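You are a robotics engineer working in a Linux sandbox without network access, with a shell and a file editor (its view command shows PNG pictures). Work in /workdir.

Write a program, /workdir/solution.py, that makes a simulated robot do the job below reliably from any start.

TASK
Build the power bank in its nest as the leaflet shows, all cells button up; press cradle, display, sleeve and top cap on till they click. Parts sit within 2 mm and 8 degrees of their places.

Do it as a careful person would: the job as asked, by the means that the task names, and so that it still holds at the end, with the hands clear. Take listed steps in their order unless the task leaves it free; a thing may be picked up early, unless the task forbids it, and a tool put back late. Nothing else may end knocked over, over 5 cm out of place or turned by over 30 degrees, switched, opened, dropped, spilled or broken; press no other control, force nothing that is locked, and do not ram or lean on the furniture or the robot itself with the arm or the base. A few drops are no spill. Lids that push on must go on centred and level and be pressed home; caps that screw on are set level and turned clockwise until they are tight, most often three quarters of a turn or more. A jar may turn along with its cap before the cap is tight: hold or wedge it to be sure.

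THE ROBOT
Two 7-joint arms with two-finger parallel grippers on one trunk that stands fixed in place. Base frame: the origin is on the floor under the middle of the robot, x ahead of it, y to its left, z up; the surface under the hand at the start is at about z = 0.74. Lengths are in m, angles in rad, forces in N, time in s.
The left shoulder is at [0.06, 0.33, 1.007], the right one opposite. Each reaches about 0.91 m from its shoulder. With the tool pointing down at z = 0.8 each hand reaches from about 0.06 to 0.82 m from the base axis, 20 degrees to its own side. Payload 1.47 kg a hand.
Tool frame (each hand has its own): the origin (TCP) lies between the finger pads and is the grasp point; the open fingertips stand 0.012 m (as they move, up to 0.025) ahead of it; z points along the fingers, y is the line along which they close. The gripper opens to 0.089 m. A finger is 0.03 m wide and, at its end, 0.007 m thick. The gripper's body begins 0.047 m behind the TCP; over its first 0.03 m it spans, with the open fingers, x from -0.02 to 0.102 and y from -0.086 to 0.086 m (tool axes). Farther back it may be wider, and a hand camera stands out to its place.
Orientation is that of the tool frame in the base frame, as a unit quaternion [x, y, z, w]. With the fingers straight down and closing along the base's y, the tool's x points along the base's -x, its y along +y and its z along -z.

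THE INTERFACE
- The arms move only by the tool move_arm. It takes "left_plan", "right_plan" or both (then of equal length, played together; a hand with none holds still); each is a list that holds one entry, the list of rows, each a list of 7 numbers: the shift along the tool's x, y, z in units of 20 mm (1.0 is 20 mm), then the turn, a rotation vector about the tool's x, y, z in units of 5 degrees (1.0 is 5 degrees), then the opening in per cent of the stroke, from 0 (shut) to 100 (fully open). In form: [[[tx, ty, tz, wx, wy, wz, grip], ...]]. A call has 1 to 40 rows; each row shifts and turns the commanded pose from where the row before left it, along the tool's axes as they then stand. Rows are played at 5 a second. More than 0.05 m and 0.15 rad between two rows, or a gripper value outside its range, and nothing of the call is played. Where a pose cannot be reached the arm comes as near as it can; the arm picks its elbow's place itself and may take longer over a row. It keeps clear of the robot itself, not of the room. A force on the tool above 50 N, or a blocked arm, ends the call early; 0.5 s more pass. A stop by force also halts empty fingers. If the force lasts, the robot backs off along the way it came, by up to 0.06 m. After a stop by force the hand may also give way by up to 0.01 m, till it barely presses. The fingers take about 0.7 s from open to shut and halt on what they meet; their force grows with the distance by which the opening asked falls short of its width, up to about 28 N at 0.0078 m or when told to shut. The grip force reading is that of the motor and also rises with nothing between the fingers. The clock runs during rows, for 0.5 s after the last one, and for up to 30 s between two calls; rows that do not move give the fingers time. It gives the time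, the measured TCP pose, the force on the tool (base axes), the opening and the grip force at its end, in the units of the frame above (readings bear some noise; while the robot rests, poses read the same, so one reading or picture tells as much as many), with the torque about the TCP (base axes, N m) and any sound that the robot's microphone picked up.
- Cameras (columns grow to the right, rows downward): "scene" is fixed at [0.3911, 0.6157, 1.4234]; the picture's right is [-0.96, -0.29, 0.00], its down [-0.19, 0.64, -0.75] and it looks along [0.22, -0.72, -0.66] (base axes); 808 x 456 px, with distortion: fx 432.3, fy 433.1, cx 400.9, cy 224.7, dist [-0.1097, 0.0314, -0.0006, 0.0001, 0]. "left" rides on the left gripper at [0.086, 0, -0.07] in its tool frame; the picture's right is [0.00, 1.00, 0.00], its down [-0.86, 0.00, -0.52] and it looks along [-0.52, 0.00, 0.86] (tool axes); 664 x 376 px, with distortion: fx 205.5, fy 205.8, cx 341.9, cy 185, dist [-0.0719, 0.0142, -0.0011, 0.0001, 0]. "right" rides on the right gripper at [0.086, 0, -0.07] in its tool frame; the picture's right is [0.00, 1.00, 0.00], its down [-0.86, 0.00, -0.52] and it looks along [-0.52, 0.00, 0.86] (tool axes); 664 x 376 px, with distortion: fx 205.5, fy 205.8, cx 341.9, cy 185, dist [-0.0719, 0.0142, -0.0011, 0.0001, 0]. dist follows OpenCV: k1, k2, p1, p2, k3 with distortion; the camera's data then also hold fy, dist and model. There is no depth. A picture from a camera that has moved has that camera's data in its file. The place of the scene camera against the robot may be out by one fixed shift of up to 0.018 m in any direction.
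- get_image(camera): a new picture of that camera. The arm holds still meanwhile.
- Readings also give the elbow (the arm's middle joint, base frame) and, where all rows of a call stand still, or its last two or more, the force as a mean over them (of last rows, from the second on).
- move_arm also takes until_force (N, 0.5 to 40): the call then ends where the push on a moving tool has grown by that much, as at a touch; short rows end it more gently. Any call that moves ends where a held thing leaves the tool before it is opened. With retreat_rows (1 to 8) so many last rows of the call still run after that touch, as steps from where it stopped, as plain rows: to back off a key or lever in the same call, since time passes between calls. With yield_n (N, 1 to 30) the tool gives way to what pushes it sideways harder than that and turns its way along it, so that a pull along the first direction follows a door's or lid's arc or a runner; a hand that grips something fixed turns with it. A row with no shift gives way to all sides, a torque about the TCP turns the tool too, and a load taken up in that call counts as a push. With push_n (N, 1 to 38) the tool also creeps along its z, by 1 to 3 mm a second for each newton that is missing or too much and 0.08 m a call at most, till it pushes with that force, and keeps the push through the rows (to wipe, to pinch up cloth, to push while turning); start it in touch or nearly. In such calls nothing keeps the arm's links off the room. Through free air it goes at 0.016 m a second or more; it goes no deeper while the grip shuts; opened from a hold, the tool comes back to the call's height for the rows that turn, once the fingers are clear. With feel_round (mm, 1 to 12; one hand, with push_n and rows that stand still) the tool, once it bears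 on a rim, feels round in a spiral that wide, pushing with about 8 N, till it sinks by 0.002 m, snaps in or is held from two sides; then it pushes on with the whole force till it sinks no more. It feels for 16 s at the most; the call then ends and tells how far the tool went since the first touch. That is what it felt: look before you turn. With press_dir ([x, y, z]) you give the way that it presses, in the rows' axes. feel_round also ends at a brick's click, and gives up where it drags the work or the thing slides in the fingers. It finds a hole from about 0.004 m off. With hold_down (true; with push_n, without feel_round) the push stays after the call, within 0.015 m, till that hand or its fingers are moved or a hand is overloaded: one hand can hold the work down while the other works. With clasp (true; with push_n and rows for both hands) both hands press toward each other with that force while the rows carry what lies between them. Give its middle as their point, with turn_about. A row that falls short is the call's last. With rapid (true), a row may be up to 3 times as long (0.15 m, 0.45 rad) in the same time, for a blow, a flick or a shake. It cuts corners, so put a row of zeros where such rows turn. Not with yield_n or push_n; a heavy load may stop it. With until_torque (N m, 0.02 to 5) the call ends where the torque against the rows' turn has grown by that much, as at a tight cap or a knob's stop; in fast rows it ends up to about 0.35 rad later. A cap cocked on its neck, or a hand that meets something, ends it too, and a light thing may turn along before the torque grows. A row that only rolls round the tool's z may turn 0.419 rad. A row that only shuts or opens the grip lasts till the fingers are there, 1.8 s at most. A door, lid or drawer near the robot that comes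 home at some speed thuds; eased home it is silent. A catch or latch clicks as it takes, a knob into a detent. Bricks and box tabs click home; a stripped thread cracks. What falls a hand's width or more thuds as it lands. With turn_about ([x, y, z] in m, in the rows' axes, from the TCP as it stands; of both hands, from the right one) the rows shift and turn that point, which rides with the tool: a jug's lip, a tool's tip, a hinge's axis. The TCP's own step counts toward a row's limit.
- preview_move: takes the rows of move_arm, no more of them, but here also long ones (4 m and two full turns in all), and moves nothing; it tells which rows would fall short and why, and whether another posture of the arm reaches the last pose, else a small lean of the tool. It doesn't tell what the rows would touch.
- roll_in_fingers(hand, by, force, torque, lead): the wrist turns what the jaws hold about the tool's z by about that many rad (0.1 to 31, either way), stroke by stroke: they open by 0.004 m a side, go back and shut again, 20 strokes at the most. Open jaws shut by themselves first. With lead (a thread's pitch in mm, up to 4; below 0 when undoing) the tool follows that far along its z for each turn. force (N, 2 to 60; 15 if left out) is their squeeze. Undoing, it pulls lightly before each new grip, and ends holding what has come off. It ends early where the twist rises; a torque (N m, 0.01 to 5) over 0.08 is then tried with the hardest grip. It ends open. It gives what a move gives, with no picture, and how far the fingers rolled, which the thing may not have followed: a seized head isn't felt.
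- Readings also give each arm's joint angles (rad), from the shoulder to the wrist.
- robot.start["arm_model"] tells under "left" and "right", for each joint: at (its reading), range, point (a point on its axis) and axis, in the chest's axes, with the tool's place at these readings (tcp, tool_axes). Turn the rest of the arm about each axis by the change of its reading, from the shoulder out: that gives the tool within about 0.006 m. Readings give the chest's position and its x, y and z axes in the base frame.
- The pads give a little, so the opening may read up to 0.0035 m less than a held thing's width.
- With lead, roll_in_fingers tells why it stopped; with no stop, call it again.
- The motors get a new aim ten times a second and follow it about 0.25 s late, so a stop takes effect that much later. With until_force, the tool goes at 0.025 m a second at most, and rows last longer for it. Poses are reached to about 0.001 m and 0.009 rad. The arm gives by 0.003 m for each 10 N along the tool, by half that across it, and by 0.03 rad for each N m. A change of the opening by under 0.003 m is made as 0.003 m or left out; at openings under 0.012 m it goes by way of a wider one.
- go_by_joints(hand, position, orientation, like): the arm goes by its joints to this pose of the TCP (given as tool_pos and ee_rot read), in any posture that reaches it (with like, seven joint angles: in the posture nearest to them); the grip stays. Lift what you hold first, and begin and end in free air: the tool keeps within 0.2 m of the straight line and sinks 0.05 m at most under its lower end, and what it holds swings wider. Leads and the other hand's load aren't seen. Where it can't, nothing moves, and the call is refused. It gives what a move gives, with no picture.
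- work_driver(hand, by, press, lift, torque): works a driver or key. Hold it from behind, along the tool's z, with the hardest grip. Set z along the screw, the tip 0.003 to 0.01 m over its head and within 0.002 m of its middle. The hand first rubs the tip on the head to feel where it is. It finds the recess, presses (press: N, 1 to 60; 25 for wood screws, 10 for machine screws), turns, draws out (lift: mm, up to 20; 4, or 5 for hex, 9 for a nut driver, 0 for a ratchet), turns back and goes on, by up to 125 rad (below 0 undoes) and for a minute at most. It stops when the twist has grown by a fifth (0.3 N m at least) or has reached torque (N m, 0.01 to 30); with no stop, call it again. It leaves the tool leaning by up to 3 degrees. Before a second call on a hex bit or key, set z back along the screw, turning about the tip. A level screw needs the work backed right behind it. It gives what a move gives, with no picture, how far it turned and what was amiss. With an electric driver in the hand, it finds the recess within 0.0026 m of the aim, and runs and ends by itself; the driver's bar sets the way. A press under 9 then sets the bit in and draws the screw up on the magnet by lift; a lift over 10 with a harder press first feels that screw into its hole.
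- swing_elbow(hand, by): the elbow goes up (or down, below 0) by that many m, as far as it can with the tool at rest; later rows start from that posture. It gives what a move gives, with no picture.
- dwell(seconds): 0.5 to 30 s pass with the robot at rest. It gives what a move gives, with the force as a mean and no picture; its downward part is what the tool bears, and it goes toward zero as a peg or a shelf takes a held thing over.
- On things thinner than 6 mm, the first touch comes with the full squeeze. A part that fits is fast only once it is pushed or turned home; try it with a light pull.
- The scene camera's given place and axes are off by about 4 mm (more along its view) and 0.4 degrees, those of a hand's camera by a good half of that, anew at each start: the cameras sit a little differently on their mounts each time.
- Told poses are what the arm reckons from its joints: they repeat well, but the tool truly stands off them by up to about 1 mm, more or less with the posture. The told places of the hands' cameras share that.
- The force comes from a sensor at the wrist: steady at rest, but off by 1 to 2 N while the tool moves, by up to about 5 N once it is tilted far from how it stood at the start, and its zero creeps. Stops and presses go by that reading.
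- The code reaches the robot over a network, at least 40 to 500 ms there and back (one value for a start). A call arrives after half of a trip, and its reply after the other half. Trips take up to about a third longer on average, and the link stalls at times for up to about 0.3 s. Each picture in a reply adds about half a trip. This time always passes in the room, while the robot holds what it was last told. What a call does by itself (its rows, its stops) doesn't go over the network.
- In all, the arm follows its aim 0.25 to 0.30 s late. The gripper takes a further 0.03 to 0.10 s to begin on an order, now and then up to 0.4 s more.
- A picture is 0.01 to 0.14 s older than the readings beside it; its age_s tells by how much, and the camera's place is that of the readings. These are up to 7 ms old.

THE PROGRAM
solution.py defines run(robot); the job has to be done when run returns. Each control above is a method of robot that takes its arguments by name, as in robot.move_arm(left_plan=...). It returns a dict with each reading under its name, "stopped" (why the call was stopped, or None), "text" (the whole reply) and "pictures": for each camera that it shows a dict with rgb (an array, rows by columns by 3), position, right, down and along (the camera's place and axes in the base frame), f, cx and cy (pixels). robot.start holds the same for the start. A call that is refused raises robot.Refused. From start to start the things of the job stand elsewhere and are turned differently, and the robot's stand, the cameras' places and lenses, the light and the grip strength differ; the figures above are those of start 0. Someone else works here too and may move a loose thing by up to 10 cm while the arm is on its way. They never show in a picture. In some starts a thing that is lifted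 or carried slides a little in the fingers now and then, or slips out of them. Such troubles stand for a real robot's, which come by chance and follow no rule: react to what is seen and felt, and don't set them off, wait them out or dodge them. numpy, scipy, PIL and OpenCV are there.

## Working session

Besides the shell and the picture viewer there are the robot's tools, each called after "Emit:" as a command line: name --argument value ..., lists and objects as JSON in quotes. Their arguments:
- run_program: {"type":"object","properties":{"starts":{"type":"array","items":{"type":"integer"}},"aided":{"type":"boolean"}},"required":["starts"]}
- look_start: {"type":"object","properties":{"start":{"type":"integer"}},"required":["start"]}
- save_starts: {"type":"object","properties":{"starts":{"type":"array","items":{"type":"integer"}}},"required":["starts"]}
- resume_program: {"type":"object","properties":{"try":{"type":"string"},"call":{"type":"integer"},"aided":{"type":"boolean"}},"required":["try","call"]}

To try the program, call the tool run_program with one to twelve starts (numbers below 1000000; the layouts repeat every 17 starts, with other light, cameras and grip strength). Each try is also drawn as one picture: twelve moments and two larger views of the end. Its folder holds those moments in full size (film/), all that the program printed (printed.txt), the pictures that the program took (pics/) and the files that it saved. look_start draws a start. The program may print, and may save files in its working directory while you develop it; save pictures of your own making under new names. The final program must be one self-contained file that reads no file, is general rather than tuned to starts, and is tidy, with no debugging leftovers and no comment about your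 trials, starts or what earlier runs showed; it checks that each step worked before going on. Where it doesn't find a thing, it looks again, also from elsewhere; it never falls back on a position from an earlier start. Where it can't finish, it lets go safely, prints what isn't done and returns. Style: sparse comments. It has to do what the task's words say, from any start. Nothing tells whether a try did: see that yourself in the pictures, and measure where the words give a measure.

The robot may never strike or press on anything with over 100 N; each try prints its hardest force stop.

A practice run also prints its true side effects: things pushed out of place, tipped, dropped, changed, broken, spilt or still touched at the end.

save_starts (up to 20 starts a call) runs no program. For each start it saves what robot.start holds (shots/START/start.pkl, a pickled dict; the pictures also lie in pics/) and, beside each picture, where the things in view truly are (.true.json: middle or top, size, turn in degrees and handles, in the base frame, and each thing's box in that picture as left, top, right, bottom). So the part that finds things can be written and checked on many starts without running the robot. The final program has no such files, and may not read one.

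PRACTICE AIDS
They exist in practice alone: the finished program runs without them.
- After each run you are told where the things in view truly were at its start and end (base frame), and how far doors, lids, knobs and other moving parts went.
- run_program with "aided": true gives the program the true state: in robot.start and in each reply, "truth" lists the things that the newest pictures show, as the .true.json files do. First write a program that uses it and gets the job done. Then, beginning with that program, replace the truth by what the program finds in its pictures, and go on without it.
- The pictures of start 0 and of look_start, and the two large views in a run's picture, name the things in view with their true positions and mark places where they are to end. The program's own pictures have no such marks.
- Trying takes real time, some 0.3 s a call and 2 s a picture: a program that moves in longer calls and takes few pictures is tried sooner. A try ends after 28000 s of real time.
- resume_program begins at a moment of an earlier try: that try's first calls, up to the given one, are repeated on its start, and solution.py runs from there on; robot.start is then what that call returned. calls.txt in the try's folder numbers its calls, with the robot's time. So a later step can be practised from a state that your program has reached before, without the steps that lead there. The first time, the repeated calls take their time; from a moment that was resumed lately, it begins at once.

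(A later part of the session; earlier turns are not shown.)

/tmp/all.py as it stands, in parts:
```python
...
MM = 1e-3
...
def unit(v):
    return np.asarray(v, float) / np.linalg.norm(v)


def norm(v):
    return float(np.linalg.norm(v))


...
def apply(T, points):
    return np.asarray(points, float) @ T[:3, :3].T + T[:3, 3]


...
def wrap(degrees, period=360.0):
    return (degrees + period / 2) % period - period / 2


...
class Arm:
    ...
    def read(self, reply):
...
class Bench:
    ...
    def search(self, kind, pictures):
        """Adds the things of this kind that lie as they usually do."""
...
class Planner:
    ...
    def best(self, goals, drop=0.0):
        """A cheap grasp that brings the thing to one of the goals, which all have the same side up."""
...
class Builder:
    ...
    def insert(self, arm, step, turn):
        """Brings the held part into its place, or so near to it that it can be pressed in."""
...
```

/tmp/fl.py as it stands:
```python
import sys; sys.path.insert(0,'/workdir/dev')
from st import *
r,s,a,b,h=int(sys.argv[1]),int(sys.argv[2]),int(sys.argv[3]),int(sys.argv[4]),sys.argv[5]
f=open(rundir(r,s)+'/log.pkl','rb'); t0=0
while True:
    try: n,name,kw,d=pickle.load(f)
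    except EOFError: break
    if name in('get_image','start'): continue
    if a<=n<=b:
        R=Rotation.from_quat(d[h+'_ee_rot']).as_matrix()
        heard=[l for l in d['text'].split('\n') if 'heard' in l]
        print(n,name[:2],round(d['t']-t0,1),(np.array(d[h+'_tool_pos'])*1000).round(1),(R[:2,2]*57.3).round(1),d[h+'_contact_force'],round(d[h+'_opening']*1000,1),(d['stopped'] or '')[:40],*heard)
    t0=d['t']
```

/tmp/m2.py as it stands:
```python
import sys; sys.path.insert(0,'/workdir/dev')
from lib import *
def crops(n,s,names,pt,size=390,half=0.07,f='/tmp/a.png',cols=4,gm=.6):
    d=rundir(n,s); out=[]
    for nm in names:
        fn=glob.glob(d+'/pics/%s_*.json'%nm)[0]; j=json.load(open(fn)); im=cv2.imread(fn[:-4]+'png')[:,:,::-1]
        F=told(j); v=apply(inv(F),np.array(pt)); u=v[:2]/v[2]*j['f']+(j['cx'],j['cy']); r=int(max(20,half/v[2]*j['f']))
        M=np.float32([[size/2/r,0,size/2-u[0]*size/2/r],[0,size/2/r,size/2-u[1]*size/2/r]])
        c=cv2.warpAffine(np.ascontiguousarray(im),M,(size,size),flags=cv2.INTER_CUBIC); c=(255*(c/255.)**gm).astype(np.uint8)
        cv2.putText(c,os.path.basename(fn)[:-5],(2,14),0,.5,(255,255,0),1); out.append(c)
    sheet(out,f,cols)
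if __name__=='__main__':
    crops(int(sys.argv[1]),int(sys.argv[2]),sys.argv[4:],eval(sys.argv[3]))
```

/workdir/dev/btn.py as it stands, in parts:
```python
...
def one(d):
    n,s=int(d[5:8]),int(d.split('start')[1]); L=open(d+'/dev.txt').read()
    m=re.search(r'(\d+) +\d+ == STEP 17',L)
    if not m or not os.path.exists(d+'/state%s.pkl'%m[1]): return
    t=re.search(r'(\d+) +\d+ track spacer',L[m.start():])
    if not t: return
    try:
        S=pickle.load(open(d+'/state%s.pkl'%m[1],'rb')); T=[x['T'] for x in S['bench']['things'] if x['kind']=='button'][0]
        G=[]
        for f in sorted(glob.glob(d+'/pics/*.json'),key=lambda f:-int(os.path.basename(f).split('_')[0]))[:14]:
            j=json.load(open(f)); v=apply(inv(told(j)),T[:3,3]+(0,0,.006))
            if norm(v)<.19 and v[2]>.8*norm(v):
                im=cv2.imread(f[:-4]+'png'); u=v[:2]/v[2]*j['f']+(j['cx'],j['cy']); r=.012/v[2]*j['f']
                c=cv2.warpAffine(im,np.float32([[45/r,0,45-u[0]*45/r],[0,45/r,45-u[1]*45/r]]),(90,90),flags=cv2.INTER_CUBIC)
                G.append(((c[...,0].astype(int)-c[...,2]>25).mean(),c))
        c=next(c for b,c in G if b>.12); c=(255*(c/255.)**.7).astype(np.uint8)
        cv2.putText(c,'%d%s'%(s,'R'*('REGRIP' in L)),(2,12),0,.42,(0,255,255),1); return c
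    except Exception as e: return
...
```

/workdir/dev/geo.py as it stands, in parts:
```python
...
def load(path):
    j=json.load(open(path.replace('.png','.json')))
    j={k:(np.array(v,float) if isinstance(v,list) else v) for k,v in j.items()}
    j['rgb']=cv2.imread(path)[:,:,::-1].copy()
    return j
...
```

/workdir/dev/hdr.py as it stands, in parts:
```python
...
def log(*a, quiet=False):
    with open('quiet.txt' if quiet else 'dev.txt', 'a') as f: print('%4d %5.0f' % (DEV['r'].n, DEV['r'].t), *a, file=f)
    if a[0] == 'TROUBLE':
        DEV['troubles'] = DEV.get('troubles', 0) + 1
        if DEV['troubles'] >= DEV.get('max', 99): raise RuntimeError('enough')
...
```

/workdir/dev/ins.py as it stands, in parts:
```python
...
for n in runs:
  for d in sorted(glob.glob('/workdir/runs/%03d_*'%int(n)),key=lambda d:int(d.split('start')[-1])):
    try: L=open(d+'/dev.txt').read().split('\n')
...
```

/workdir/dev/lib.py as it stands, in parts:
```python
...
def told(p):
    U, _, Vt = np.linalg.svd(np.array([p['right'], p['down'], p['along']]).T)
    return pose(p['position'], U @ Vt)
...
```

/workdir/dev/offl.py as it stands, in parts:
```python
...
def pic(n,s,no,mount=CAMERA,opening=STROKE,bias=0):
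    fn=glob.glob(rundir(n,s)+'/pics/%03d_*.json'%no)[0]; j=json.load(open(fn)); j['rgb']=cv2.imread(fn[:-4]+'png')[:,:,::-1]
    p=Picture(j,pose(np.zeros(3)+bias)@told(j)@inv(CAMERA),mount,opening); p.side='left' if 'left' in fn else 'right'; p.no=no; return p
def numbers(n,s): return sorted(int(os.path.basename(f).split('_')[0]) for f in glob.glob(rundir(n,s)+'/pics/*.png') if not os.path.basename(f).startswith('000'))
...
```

```bash
cd /workdir; python3 - <<'E'
import sys; sys.path.insert(0,'/tmp'); sys.path.insert(0,'/workdir/dev')
from m2 import *
from offl import pic,numbers
K=[]
for k in numbers(59,152):
    if k>385:
        p=pic(59,152,k); v=apply(inv(p.frame),np.array([.62,.036,.84]))
        if norm(v)<.22 and v[2]>.6*norm(v): print(k,p.side[0],(p.tool[:3,3]/MM).round().astype(int).tolist(),end=' | '); K.append('%03d'%k)
crops(59,152,K[-12:],(.62,.036,.839),size=200,half=.02,cols=6)
E
echo; python3 /tmp/fl.py 59 152 392 400 left | sed 's/  */ /g';  python3 /tmp/fl.py 59 152 415 425 left | sed 's/  */ /g'
```

```text
391 l [619, 96, 910] | 393 l [618, 27, 867] | 396 l [618, 27, 887] | 398 l [618, 100, 887] | 434 l [619, 118, 948] | 436 l [619, 73, 924] | 447 l [500, -21, 889] | 449 l [530, 34, 889] | 458 l [620, 135, 899] | 467 l [621, 135, 899] | 473 l [618, 73, 895] | 474 l [618, 73, 895] | 
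392 mo 2.9 [619.1 73.3 925.6] [ 0.3 -0.2] [-0.6, -0.1, -0.1] 46.8 
394 mo 8.2 [619.9 73.7 842.2] [ 0.1 -0.2] [0.0, -0.1, 0.4] 46.8 stopped in row 29 (left hand): the force
395 mo 0.8 [619.4 73.9 842. ] [ 0.2 -0.4] [1.4, -0.3, 5.0] 46.8 
396 mo 0.8 [619.8 73.8 841.9] [ 0.1 -0.4] [-0.8, 1.0, 10.2] 46.8 
397 mo 0.9 [619.8 73.9 841.8] [ 0.2 -0.4] [-0.9, 0.8, 15.0] 46.8 
398 mo 0.8 [619.9 74.1 840.7] [ 0.2 -0.2] [-0.5, 1.2, 17.8] 46.8 heard: snap
399 mo 1.0 [620. 74.1 840.7] [ 0.2 -0.2] [0.1, -0.2, 0.4] 46.8 
400 mo 1.8 [619.2 73.8 887.4] [ 0.2 -0.2] [-0.1, -0.6, -0.4] 50.8 
415 mo 4.7 [620.3 72. 871.9] [ 0.1 -9.4] [-0.2, 0.0, -0.4] 46.8 
416 mo 1.9 [620.1 72.2 866.6] [-0.1 -9.4] [-1.3, 0.0, -0.9] 46.8 stopped in row 7 (left hand): the force 
417 mo 17.4 [623.5 68.8 864. ] [ 0. -9.8] [0.6, -1.7, 4.4] 46.8 
418 mo 1.6 [619.8 72. 869. ] [-0.2 -9.2] [0.3, -2.4, -1.3] 46.8 
419 mo 0.9 [619.4 72.8 890.9] [-0.2 -9.2] [0.3, -0.2, -0.7] 46.8 
420 go 1.7 [621.3 134.6 899.5] [-0.3 -9. ] [-0.5, -0.6, -0.1] 46.8 
421 mo 1.6 [621.9 136.1 899.8] [-0.3 -9. ] [-0.4, -0.2, -0.3] 46.8 
423 mo 3.8 [621. 72.1 871.4] [-0.1 -9.3] [-0.4, -0.3, -0.3] 46.8 
424 mo 2.0 [621.3 72.6 867.4] [-0.2 -9.2] [-1.1, 0.1, 0.6] 46.8 stopped in row 7 (left hand): the force 
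425 mo 8.4 [619.2 71.5 865.5] [ 0.5 -9.4] [1.1, 0.2, 0.6] 46.8 stopped in row 2 (left hand): it sank an
```

View /tmp/a.png

```text
The path /tmp/a.png does not exist. Please provide a valid path.
```

```bash
cd /workdir; python3 - <<'E'
import sys; sys.path.insert(0,'/tmp'); sys.path.insert(0,'/workdir/dev')
from m2 import *
crops(59,152,['398','434','436','458','467','474'],(.62,.036,.839),size=200,half=.02,cols=6)
E
ls -la /tmp/a.png
```

```text
-rw-r--r-- 1 agent agent 286363 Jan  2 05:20 /tmp/a.png
```

View /tmp/a.png

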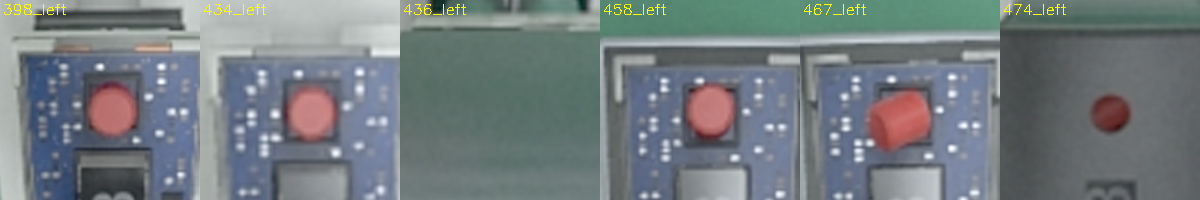

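```bash
cd /workdir; python3 - <<'E'
import glob,re
for f in sorted(glob.glob('runs/0[4-6]*/dev.txt')):
    L=open(f).read(); m=re.search(r'== STEP 17',L)
    if not m: continue
    out=[]
    for l in L[m.start():].split('\n'):
        k=re.search(r'(lower|FEEL|TOUCH|RUB) \[(.*?)\]',l)
        if k:
            v=[float(x) for x in k[2].split()]
            out.append('%s%.1f'%(k[1][0],v[2])+('(%.1f,%.1f)'%tuple(v[:2]) if k[1] in('FEEL','RUB') else ''))
    print(f[5:8]+f[14:17],' '.join(out),end=' | ')
E
cat > solution.py <<'E'
import pickle
def run(robot):
    f=open('/workdir/runs/066_start189/log.pkl','rb')
    while True:
        n,name,kw,d=pickle.load(f)
        if 434<n<=458:
            r=getattr(robot,name)(**kw)
            r=robot.get_image(camera='left')
            T=r.get('truth',[])
            print(n,r['left_tool_pos'],[(t.get('name','')[:8],t.get('middle')) for t in T if any(w in str(t.get('name')) for w in('button','board','spacer'))and 'green' not in str(t.get('name'))])
        if n>=458: break
E
```

```text
042100 l4.9 F3.1(-0.7,-1.6) T2.0 | 042101 l3.9 F1.7(-2.2,-0.4) T1.6 | 042102 l2.4 T1.8 | 042103 l4.4 F2.5(-0.4,-0.2) T1.9 | 042104 l3.8 F2.5(-3.5,1.9) l3.8 F1.7(-0.5,1.1) T1.5 | 04293/ l2.3 T1.6 | 04294/ l1.6 T1.6 | 04295/ l2.9 T1.6 | 04296/ l1.7 T1.6 | 04297/ l1.2 T1.8 | 04298/ l3.5 F2.2(-0.1,-0.9) T1.7 | 04299/ l2.1 T1.5 | 046105 l3.9 F2.1(-3.1,-0.5) l4.1 F1.1(1.4,-0.5) l4.1 F2.3(0.4,0.1) T1.8 | 046106 l1.9 T1.7 | 046107 l4.5 F2.1(-0.9,-0.9) T1.1 | 046108 l1.9 T1.4 | 046109 l3.5 F2.9(-1.0,-0.2) T1.7 | 046110 l1.8 T2.1 | 046111 l3.0 T1.7 | 046112 l2.6 T1.7 | 046113 l2.8 T2.2 | 046114 l3.9 F1.9(-1.7,-1.0) T1.7 | 046115 l4.4 F3.1(-1.0,1.0) T1.6 | 046116 l1.8 T1.9 | 053117 l2.0 T1.7 | 053118 l1.6 T1.6 | 053119 l3.0 T1.9 | 053120 l4.1 F2.3(-2.0,-1.1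) T1.6 | 053121 l3.4 F2.3(-3.5,0.8) l2.9 T1.4 | 053122 l1.7 T1.7 | 053124 l3.0 F1.5(1.5,0.2) T1.8 | 054123 l2.1 T1.5 | 058138 l2.0 T1.6 | 058139 l1.6 T1.7 | 058141 l5.7 F3.4(-1.3,-1.3) l6.1 F3.3(-1.7,-2.5) T1.9 | 059142 l2.9 T1.9 | 059143 l2.2 T1.5 | 059144 l1.9 T1.8 | 059145 l6.1 F3.6(-2.7,-1.9) l6.3 F2.5(1.6,-4.7) l4.0 F3.3(0.8,0.3) T1.4 | 059146 l1.6 T1.7 | 059147 l2.2 T1.8 | 059148 l3.6 F2.0(-1.7,-1.0) T1.7 | 059149 l2.6 T2.0 | 059150 l4.0 F1.9(-1.1,-1.9) T1.2 | 059151 l6.1 F3.5(-1.2,-1.3) l5.5 F3.2(-0.2,-0.7) T1.9 | 059152 l3.5 F0.9(3.2,-4.1) l4.1 F2.2(-2.3,-0.7) T1.7 | 059153 l3.7 F2.0(-1.2,0.2) T1.7 | 061160 l5.9 F3.5(-0.9,-1.2) l5.6 F3.0(-1.8,-0.7) T1.5 | 063162 l1.1 T0.9 | 066178 l2.5 T1.9 | 066179 l3.2 F2.2(-0.6,-0.4) T1.7 | 066180 l2.5 T1.6 | 066181 l4.3 F2.8(-0.5,-1.2) T1.6 | 066182 l1.6 T1.8 | 066183 l3.9 F3.2(-1.1,-0.9) T1.5 | 066184 l4.1 F1.8(0.3,-0.2) T1.6 | 066185 l2.8 T2.3 | 066186 l1.6 T1.9 | 066187 l3.4 F1.2(0.9,-1.8) T1.7 | 066188 l1.9 T1.8 | 066189 l3.9 F1.2(-2.9,-1.7) l3.7 F1.5(-0.9,1.0) T1.7 | 
```

Emit:
resume_program --try "066_start189" --call 434 --aided true

```text
start 189: the program crashed; ended at 747 s after 2 calls; force stops 0; side effects: pb sleeve is still touched; picture: runs/067_start189/film.png
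truly, at the start (base frame, m): contact plate middle [0.495, 0.145, 0.755], turned -90.0 degrees; lithium cell middle [0.692, -0.018, 0.778], turned 59.0 degrees; lithium cell middle [0.638, -0.025, 0.778], turned -165.0 degrees; lithium cell middle [0.739, 0.033, 0.778], turned 79.0 degrees; lithium cell middle [0.655, -0.304, 0.778], turned 73.0 degrees; lithium cell middle [0.652, 0.022, 0.778], turned -6.0 degrees; lithium cell middle [0.578, -0.098, 0.778], turned -131.0 degrees; lithium cell middle [0.564, -0.142, 0.778], turned -80.0 degrees; lithium cell middle [0.698, -0.239, 0.778], turned -132.0 degrees; cell spacer middle [0.682, 0.112, 0.756], turned -171.0 degrees; contact bar middle [0.485, 0.27, 0.758], turned -90.0 degrees; contact bar middle [0.53, 0.27, 0.758], turned -90.0 degrees; charging board middle [0.6, 0.27, 0.76], turned -90.0 degrees; power button cap middle [0.7, 0.188, 0.751], turned -147.0 degrees; cell cradle middle [0.57, 0.145, 0.76], turned -90.0 degrees; charge display middle [0.555, 0.347, 0.751], turned -56.0 degrees
truly, at the end (base frame, m): lithium cell middle [0.56, 0.046, 0.791], turned -150.0 degrees; lithium cell middle [0.58, -0.016, 0.791], turned 68.0 degrees; lithium cell middle [0.58, 0.046, 0.791], turned 22.0 degrees; lithium cell middle [0.56, -0.016, 0.791], turned -112.0 degrees; cell spacer middle [0.57, 0.015, 0.825], turned 90.0 degrees; charging board middle [0.57, 0.015, 0.837], turned -90.0 degrees; cell cradle middle [0.57, 0.015, 0.77], turned -90.0 degrees; charge display middle [0.57, 0.009, 0.838], turned -90.0 degrees; metal sleeve middle [0.57, 0.014, 0.866], turned -90.0 degrees; top cap middle [0.343, 0.068, 0.746], turned 2.0 degrees; power bank base middle [0.57, 0.015, 0.755], turned -90.0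 degrees; green work board middle [0.59, 0.015, 0.752], turned -90.0 degrees; power bank leaflet middle [0.864, 0.015, 0.873], turned -90.0 degrees
Traceback (most recent call last):
  File "solution.py", line 10, in run
    print(n,r['left_tool_pos'],[(t.get('name','')[:8],t.get('middle')) for t in T if any(w in str(t.get('name')) for w in('button','board','spacer'))and 'green' not in str(t.get('name'))])
            ~^^^^^^^^^^^^^^^^^
KeyError: 'left_tool_pos'
```

```bash
cd /workdir; cat > solution.py <<'E'
import pickle
def run(robot):
    f=open('/workdir/runs/066_start189/log.pkl','rb')
    while True:
        n,name,kw,d=pickle.load(f)
        if 434<n<=458:
            r=getattr(robot,name)(**kw); p=r.get('left_tool_pos'); T=[]
            if n in (435,436,441,442,445,446,450,451,452,453,454,455,456,457,458):
                T=robot.get_image(camera='left').get('truth',[])
                print(n,p,[(str(t.get('name'))[:8],t.get('middle')) for t in T if any(w in str(t.get('name')) for w in('button','charging'))])
        if n>=458: break
E
```

```text
(no output)
```

Emit:
resume_program --try "066_start189" --call 434 --aided true

```text
start 189: the program ran to its end; ended at 800 s after 39 calls; force stops 0; side effects: pb sleeve is still touched; picture: runs/068_start189/film.png
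truly, at the start (base frame, m): contact plate middle [0.495, 0.145, 0.755], turned -90.0 degrees; lithium cell middle [0.692, -0.018, 0.778], turned 59.0 degrees; lithium cell middle [0.638, -0.025, 0.778], turned -165.0 degrees; lithium cell middle [0.739, 0.033, 0.778], turned 79.0 degrees; lithium cell middle [0.655, -0.304, 0.778], turned 73.0 degrees; lithium cell middle [0.652, 0.022, 0.778], turned -6.0 degrees; lithium cell middle [0.578, -0.098, 0.778], turned -131.0 degrees; lithium cell middle [0.564, -0.142, 0.778], turned -80.0 degrees; lithium cell middle [0.698, -0.239, 0.778], turned -132.0 degrees; cell spacer middle [0.682, 0.112, 0.756], turned -171.0 degrees; contact bar middle [0.485, 0.27, 0.758], turned -90.0 degrees; contact bar middle [0.53, 0.27, 0.758], turned -90.0 degrees; charging board middle [0.6, 0.27, 0.76], turned -90.0 degrees; power button cap middle [0.7, 0.188, 0.751], turned -147.0 degrees; cell cradle middle [0.57, 0.145, 0.76], turned -90.0 degrees; charge display middle [0.555, 0.347, 0.751], turned -56.0 degrees
truly, at the end (base frame, m): lithium cell middle [0.56, 0.045, 0.791], turned -135.0 degrees; lithium cell middle [0.581, -0.016, 0.791], turned 68.0 degrees; lithium cell middle [0.581, 0.045, 0.791], turned 23.0 degrees; lithium cell middle [0.56, -0.016, 0.791], turned -112.0 degrees; cell spacer middle [0.57, 0.015, 0.825], turned 90.0 degrees; charging board middle [0.57, 0.015, 0.837], turned -90.0 degrees; cell cradle middle [0.57, 0.015, 0.77], turned -90.0 degrees; metal sleeve middle [0.57, 0.016, 0.883], turned -90.0 degrees; top cap middle [0.343, 0.068, 0.746], turned 2.0 degrees; power bank base middle [0.57, 0.015, 0.755], turned -90.0 degrees; green work board middle [0.59, 0.015, 0.752], turned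 -90.0 degrees; power bank leaflet middle [0.864, 0.015, 0.873], turned -90.0 degrees
435 [0.5703, 0.0321, 0.9092] [('charging', None)]
436 [0.5695, 0.0314, 0.9088] [('charging', None)]
441 [0.569, 0.0313, 0.9084] [('charging', None)]
442 [0.5688, 0.0311, 0.9565] [('charging', None), ('power bu', None)]
445 [0.5708, 0.0156, 0.7992] [('charging', None), ('power bu', None)]
446 [0.5708, 0.0155, 0.7992] [('charging', None), ('power bu', None)]
450 [0.5711, 0.0154, 0.799] [('charging', None), ('power bu', None)]
451 [0.5712, 0.0153, 0.7989] [('charging', None), ('power bu', None)]
452 [0.5709, 0.0153, 0.7981] [('charging', None), ('power bu', None)]
453 [0.5712, 0.0154, 0.7968] [('charging', None), ('power bu', None)]
454 [0.5712, 0.0154, 0.7968] [('charging', None), ('power bu', None)]
455 [0.5711, 0.0153, 0.797] [('charging', None), ('power bu', None)]
456 [0.5707, 0.0153, 0.8397] [('charging', None), ('power bu', None)]
457 [0.5707, 0.0152, 0.8401] [('charging', None), ('power bu', None)]
458 [0.5709, 0.0158, 0.9261] [('charging', None)]
```

```bash
cd /workdir; cp dev/clean_v15.py solution.py; python3 - <<'E'
import sys; sys.path.insert(0,'/tmp'); sys.path.insert(0,'/workdir/dev')
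from m2 import *
N=sorted(os.path.basename(f).split('_')[0] for f in glob.glob('runs/068_start189/pics/*left.png')); print(N)
crops(68,189,N[-15:],(.5705,-.0137,.839),size=240,half=.035,cols=5)
E
```

```text
['483', '485', '487', '493', '495', '499', '501', '507', '509', '511', '513', '515', '517', '519', '521', '523']
```

View /tmp/a.png

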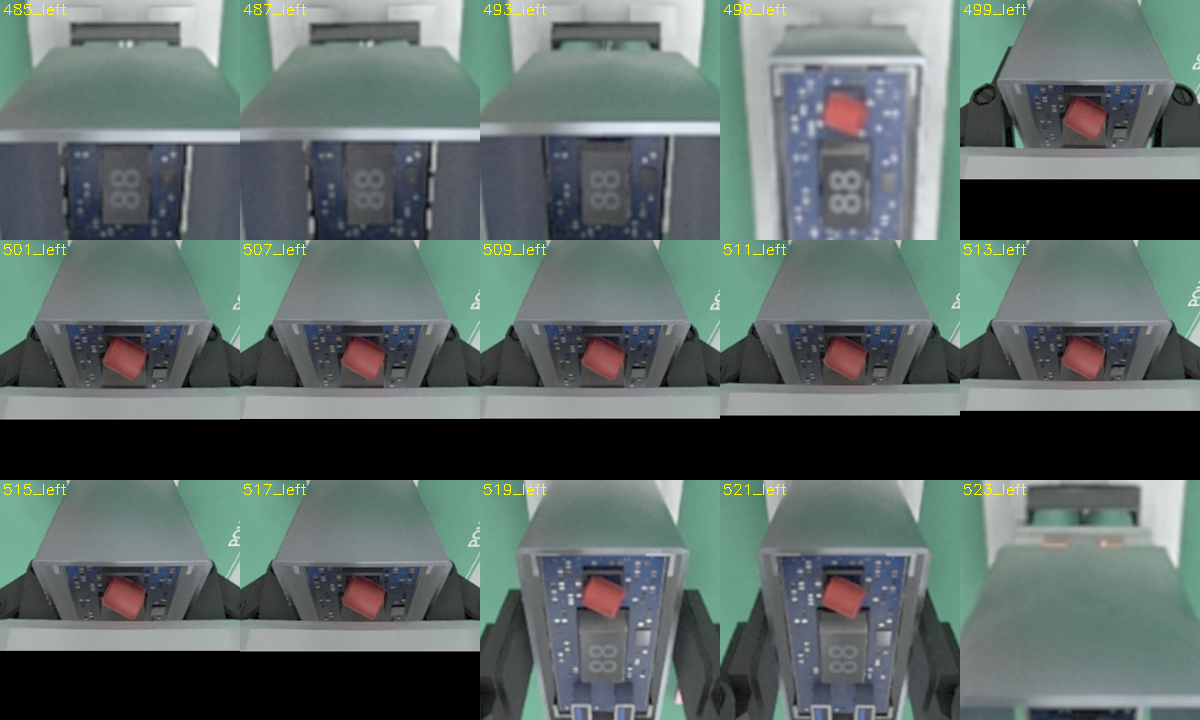

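```bash
cd /workdir; cat > dev/btn2.py <<'E'
import sys,re; sys.path.insert(0,'/workdir/dev')
from st import *
import multiprocessing
def red(im):
    b,g,r=np.moveaxis(im.astype(int),2,0); return ((r>1.55*g)&(r>1.45*b)&(r>45)).astype(np.uint8)
def one(d):
    if 'built' not in open(d+'/printed.txt').read(): return
    F=sorted(glob.glob(d+'/pics/*.json'),key=lambda f:-int(os.path.basename(f).split('_')[0]))[:4]; best=None
    for f in F:
        j=json.load(open(f)); im=cv2.imread(f[:-4]+'png'); n,lab,st,c=cv2.connectedComponentsWithStats(red(im)); T=told(j)
        for i in range(1,n):
            ray=T[:3,:3]@np.r_[(c[i]-(j['cx'],j['cy']))/j['f'],1]; P=T[:3,3]+ray*(.845-T[2,3])/ray[2]
            if 25<st[i,4]<400 and min(abs(P[0]-.57),abs(P[0]-.62))<.006 and abs(wrap(P[1]*1000+14,50))<7:
                steep=-unit(ray)[2]
                if best is None or steep>best[0]+.03: best=steep,im,c[i],.007/norm(P-T[:3,3])*j['f']
        if best and best[0]>.93: break
    if best is None: return
    _,im,u,r=best; c=cv2.warpAffine(im,np.float32([[36/r,0,36-u[0]*36/r],[0,36/r,36-u[1]*36/r]]),(72,72),flags=cv2.INTER_CUBIC)
    c=(255*(c/255.)**.7).astype(np.uint8); L=open(d+'/dev.txt').read() if os.path.exists(d+'/dev.txt') else ''
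    cv2.putText(c,d.split('start')[1]+'F'*L[L.find('== STEP 17'):].count('FEEL'),(1,10),0,.38,(0,255,255),1); return c
D=sorted(sum((glob.glob('runs/%03d_*'%int(n)) for n in sys.argv[1:]),[]))
C=[c for c in multiprocessing.Pool(2).map(one,D) if c is not None]; print(len(C),len(D))
C+=[np.zeros_like(C[0])]*(-len(C)%16); cv2.imwrite('/tmp/a.png',np.vstack([np.hstack(C[i:i+16]) for i in range(0,len(C),16)]))
E
python3 dev/btn2.py 42 46 53 55 58 59 60 64 66; python3 - <<'E'
import glob,re
for f in sorted(glob.glob('runs/0[4-6]*/dev.txt')):
    L=open(f).read(); m=re.search(r'== STEP 16',L); e=L.find('== STEP 17')
    if not m: continue
    out=[]
    for l in L[m.start():e].split('\n'):
        k=re.search(r'(lower|FEEL) \[(.*?)\]',l)
        if k:
            v=[float(x) for x in k[2].split()]; out.append('%s%.0f'%(k[1][0],v[2]))
    if any(o[0]=='F' for o in out): print(f[5:8]+f[14:17],' '.join(out),end=' | ')
E
```

```text
81 96
042100 l69 F29 l29 F0 l27 F1 | 042102 l25 F1 | 042103 l68 F-0 l1 | 042104 l69 F-0 l1 | 04293/ l26 F1 | 04295/ l27 F-1 l26 F1 | 04296/ l67 F27 l27 F-1 l1 | 046105 l78 F79 l79 F79 l79 F78 l79 F79 l28 F1 | 046107 l10 F-2 l68 F1 | 046109 l67 F0 l1 | 046110 l69 F2 | 046113 l67 F67 l78 F69 l69 F29 l67 F-0 l1 | 046114 l27 F1 | 046115 l26 F1 | 046116 l26 F1 | 053117 l77 F65 l64 F-1 l25 F0 | 053118 l28 F1 | 053120 l27 F-0 l78 F28 l28 F1 | 053122 l69 F28 l27 F-0 l26 F1 | 053124 l68 F66 l66 F28 l27 F-1 l26 F1 | 054123 l26 F1 | 058138 l68 F27 l27 F-0 l27 F1 | 058139 l68 F29 l29 F0 l67 F0 | 058141 l27 F-0 l78 F75 l75 F75 l26 F1 | 059145 l26 F1 | 059146 l27 F0 l26 F1 | 059147 l68 F27 l27 F-0 l1 | 059148 l26 F1 | 059151 l67 F-0 l1 | 059153 l27 F1 | 061160 l68 F27 l27 F-1 l1 | 066178 l27 F1 | 066180 l66 F-1 l1 | 066181 l68 F-0 l26 F1 | 066182 l27 F1 | 066184 l27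 F1 | 066185 l28 F0 l1 | 066186 l26 F1 | 066188 l-0 l25 F0 | 066189 l69 F-0 l1 | 
```

View /tmp/a.png

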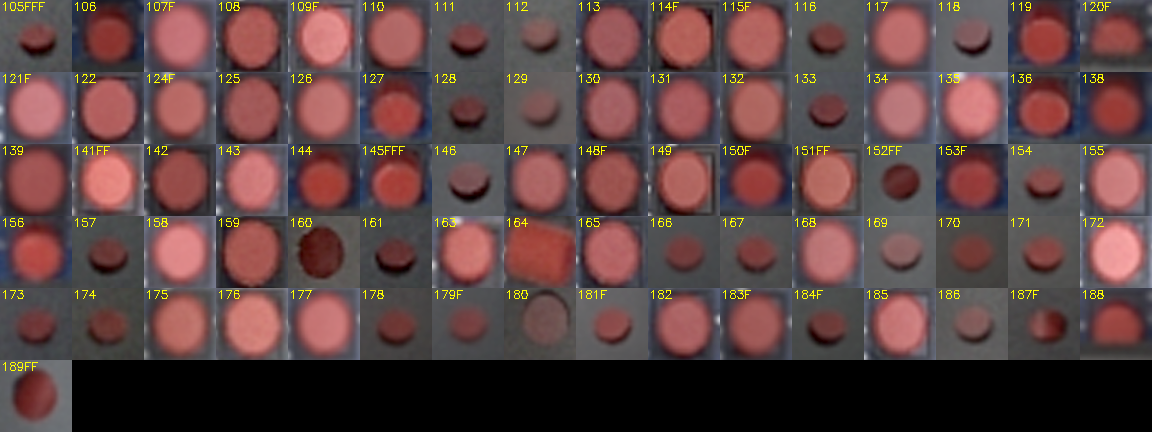

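```bash
cd /workdir; cat > dev/btn2.py <<'E'
import sys,re; sys.path.insert(0,'/workdir/dev')
from st import *
import multiprocessing
def one(d):
    if 'built' not in open(d+'/printed.txt').read(): return
    F=sorted(glob.glob(d+'/pics/*.json'),key=lambda f:-int(os.path.basename(f).split('_')[0]))[:2]; out=[]
    s=int(d.split('start')[1])%17
    x,y={13:(.62,-.085),14:(.57,-.035),15:(.57,.065),16:(.62,.065),0:(.62,-.035),1:(.57,.015),2:(.57,.015),3:(.57,-.035),4:(.62,-.085),5:(.57,.015),6:(.57,.065),7:(.57,.065),8:(.62,-.035),9:(.57,-.035),10:(.57,.015),11:(.57,-.035),12:(.57,.015)}[s]
    for f in F[:1]:
        j=json.load(open(f)); im=cv2.imread(f[:-4]+'png'); v=apply(inv(told(j)),np.array([x,y-.029,.846])); u=v[:2]/v[2]*j['f']+(j['cx'],j['cy']); r=.008/v[2]*j['f']
        c=cv2.warpAffine(im,np.float32([[36/r,0,36-u[0]*36/r],[0,36/r,36-u[1]*36/r]]),(72,72),flags=cv2.INTER_CUBIC)
    c=(255*(c/255.)**.6).astype(np.uint8); L=open(d+'/dev.txt').read() if os.path.exists(d+'/dev.txt') else ''
    cv2.putText(c,d.split('start')[1]+'F'*L[L.find('== STEP 17'):].count('FEEL'),(1,10),0,.38,(0,255,255),1); return c
D=sorted(sum((glob.glob('runs/%03d_*'%int(n)) for n in sys.argv[1:]),[]))
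C=[c for c in multiprocessing.Pool(2).map(one,D) if c is not None]; print(len(C),len(D))
C+=[np.zeros_like(C[0])]*(-len(C)%16); cv2.imwrite('/tmp/a.png',np.vstack([np.hstack(C[i:i+16]) for i in range(0,len(C),16)]))
E
python3 dev/btn2.py 42 46 53 55 58 59 60 64 66
```

```text
multiprocessing.pool.RemoteTraceback: 
"""
Traceback (most recent call last):
  File "/workdir/dev/btn2.py", line 12, in one
    c=(255*(c/255.)**.6).astype(np.uint8); L=open(d+'/dev.txt').read() if os.path.exists(d+'/dev.txt') else ''
            ^
UnboundLocalError: cannot access local variable 'c' where it is not associated with a value
"""

The above exception was the direct cause of the following exception:

Traceback (most recent call last):
  File "/workdir/dev/btn2.py", line 15, in <module>
    C=[c for c in multiprocessing.Pool(2).map(one,D) if c is not None]; print(len(C),len(D))
                  ~~~~~~~~~~~~~~~~~~~~~~~~~~~^^^^^^^
UnboundLocalError: cannot access local variable 'c' where it is not associated with a value
```

View /tmp/a.png

```text
The path /tmp/a.png does not exist. Please provide a valid path.
```

```bash
cd /workdir; sed -i 's/^    s=int(d.split/    if not F: return\n    s=int(d.split/' dev/btn2.py; python3 dev/btn2.py 42 46 53 55 58 59 60 64 66
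```

```text
82 96
```

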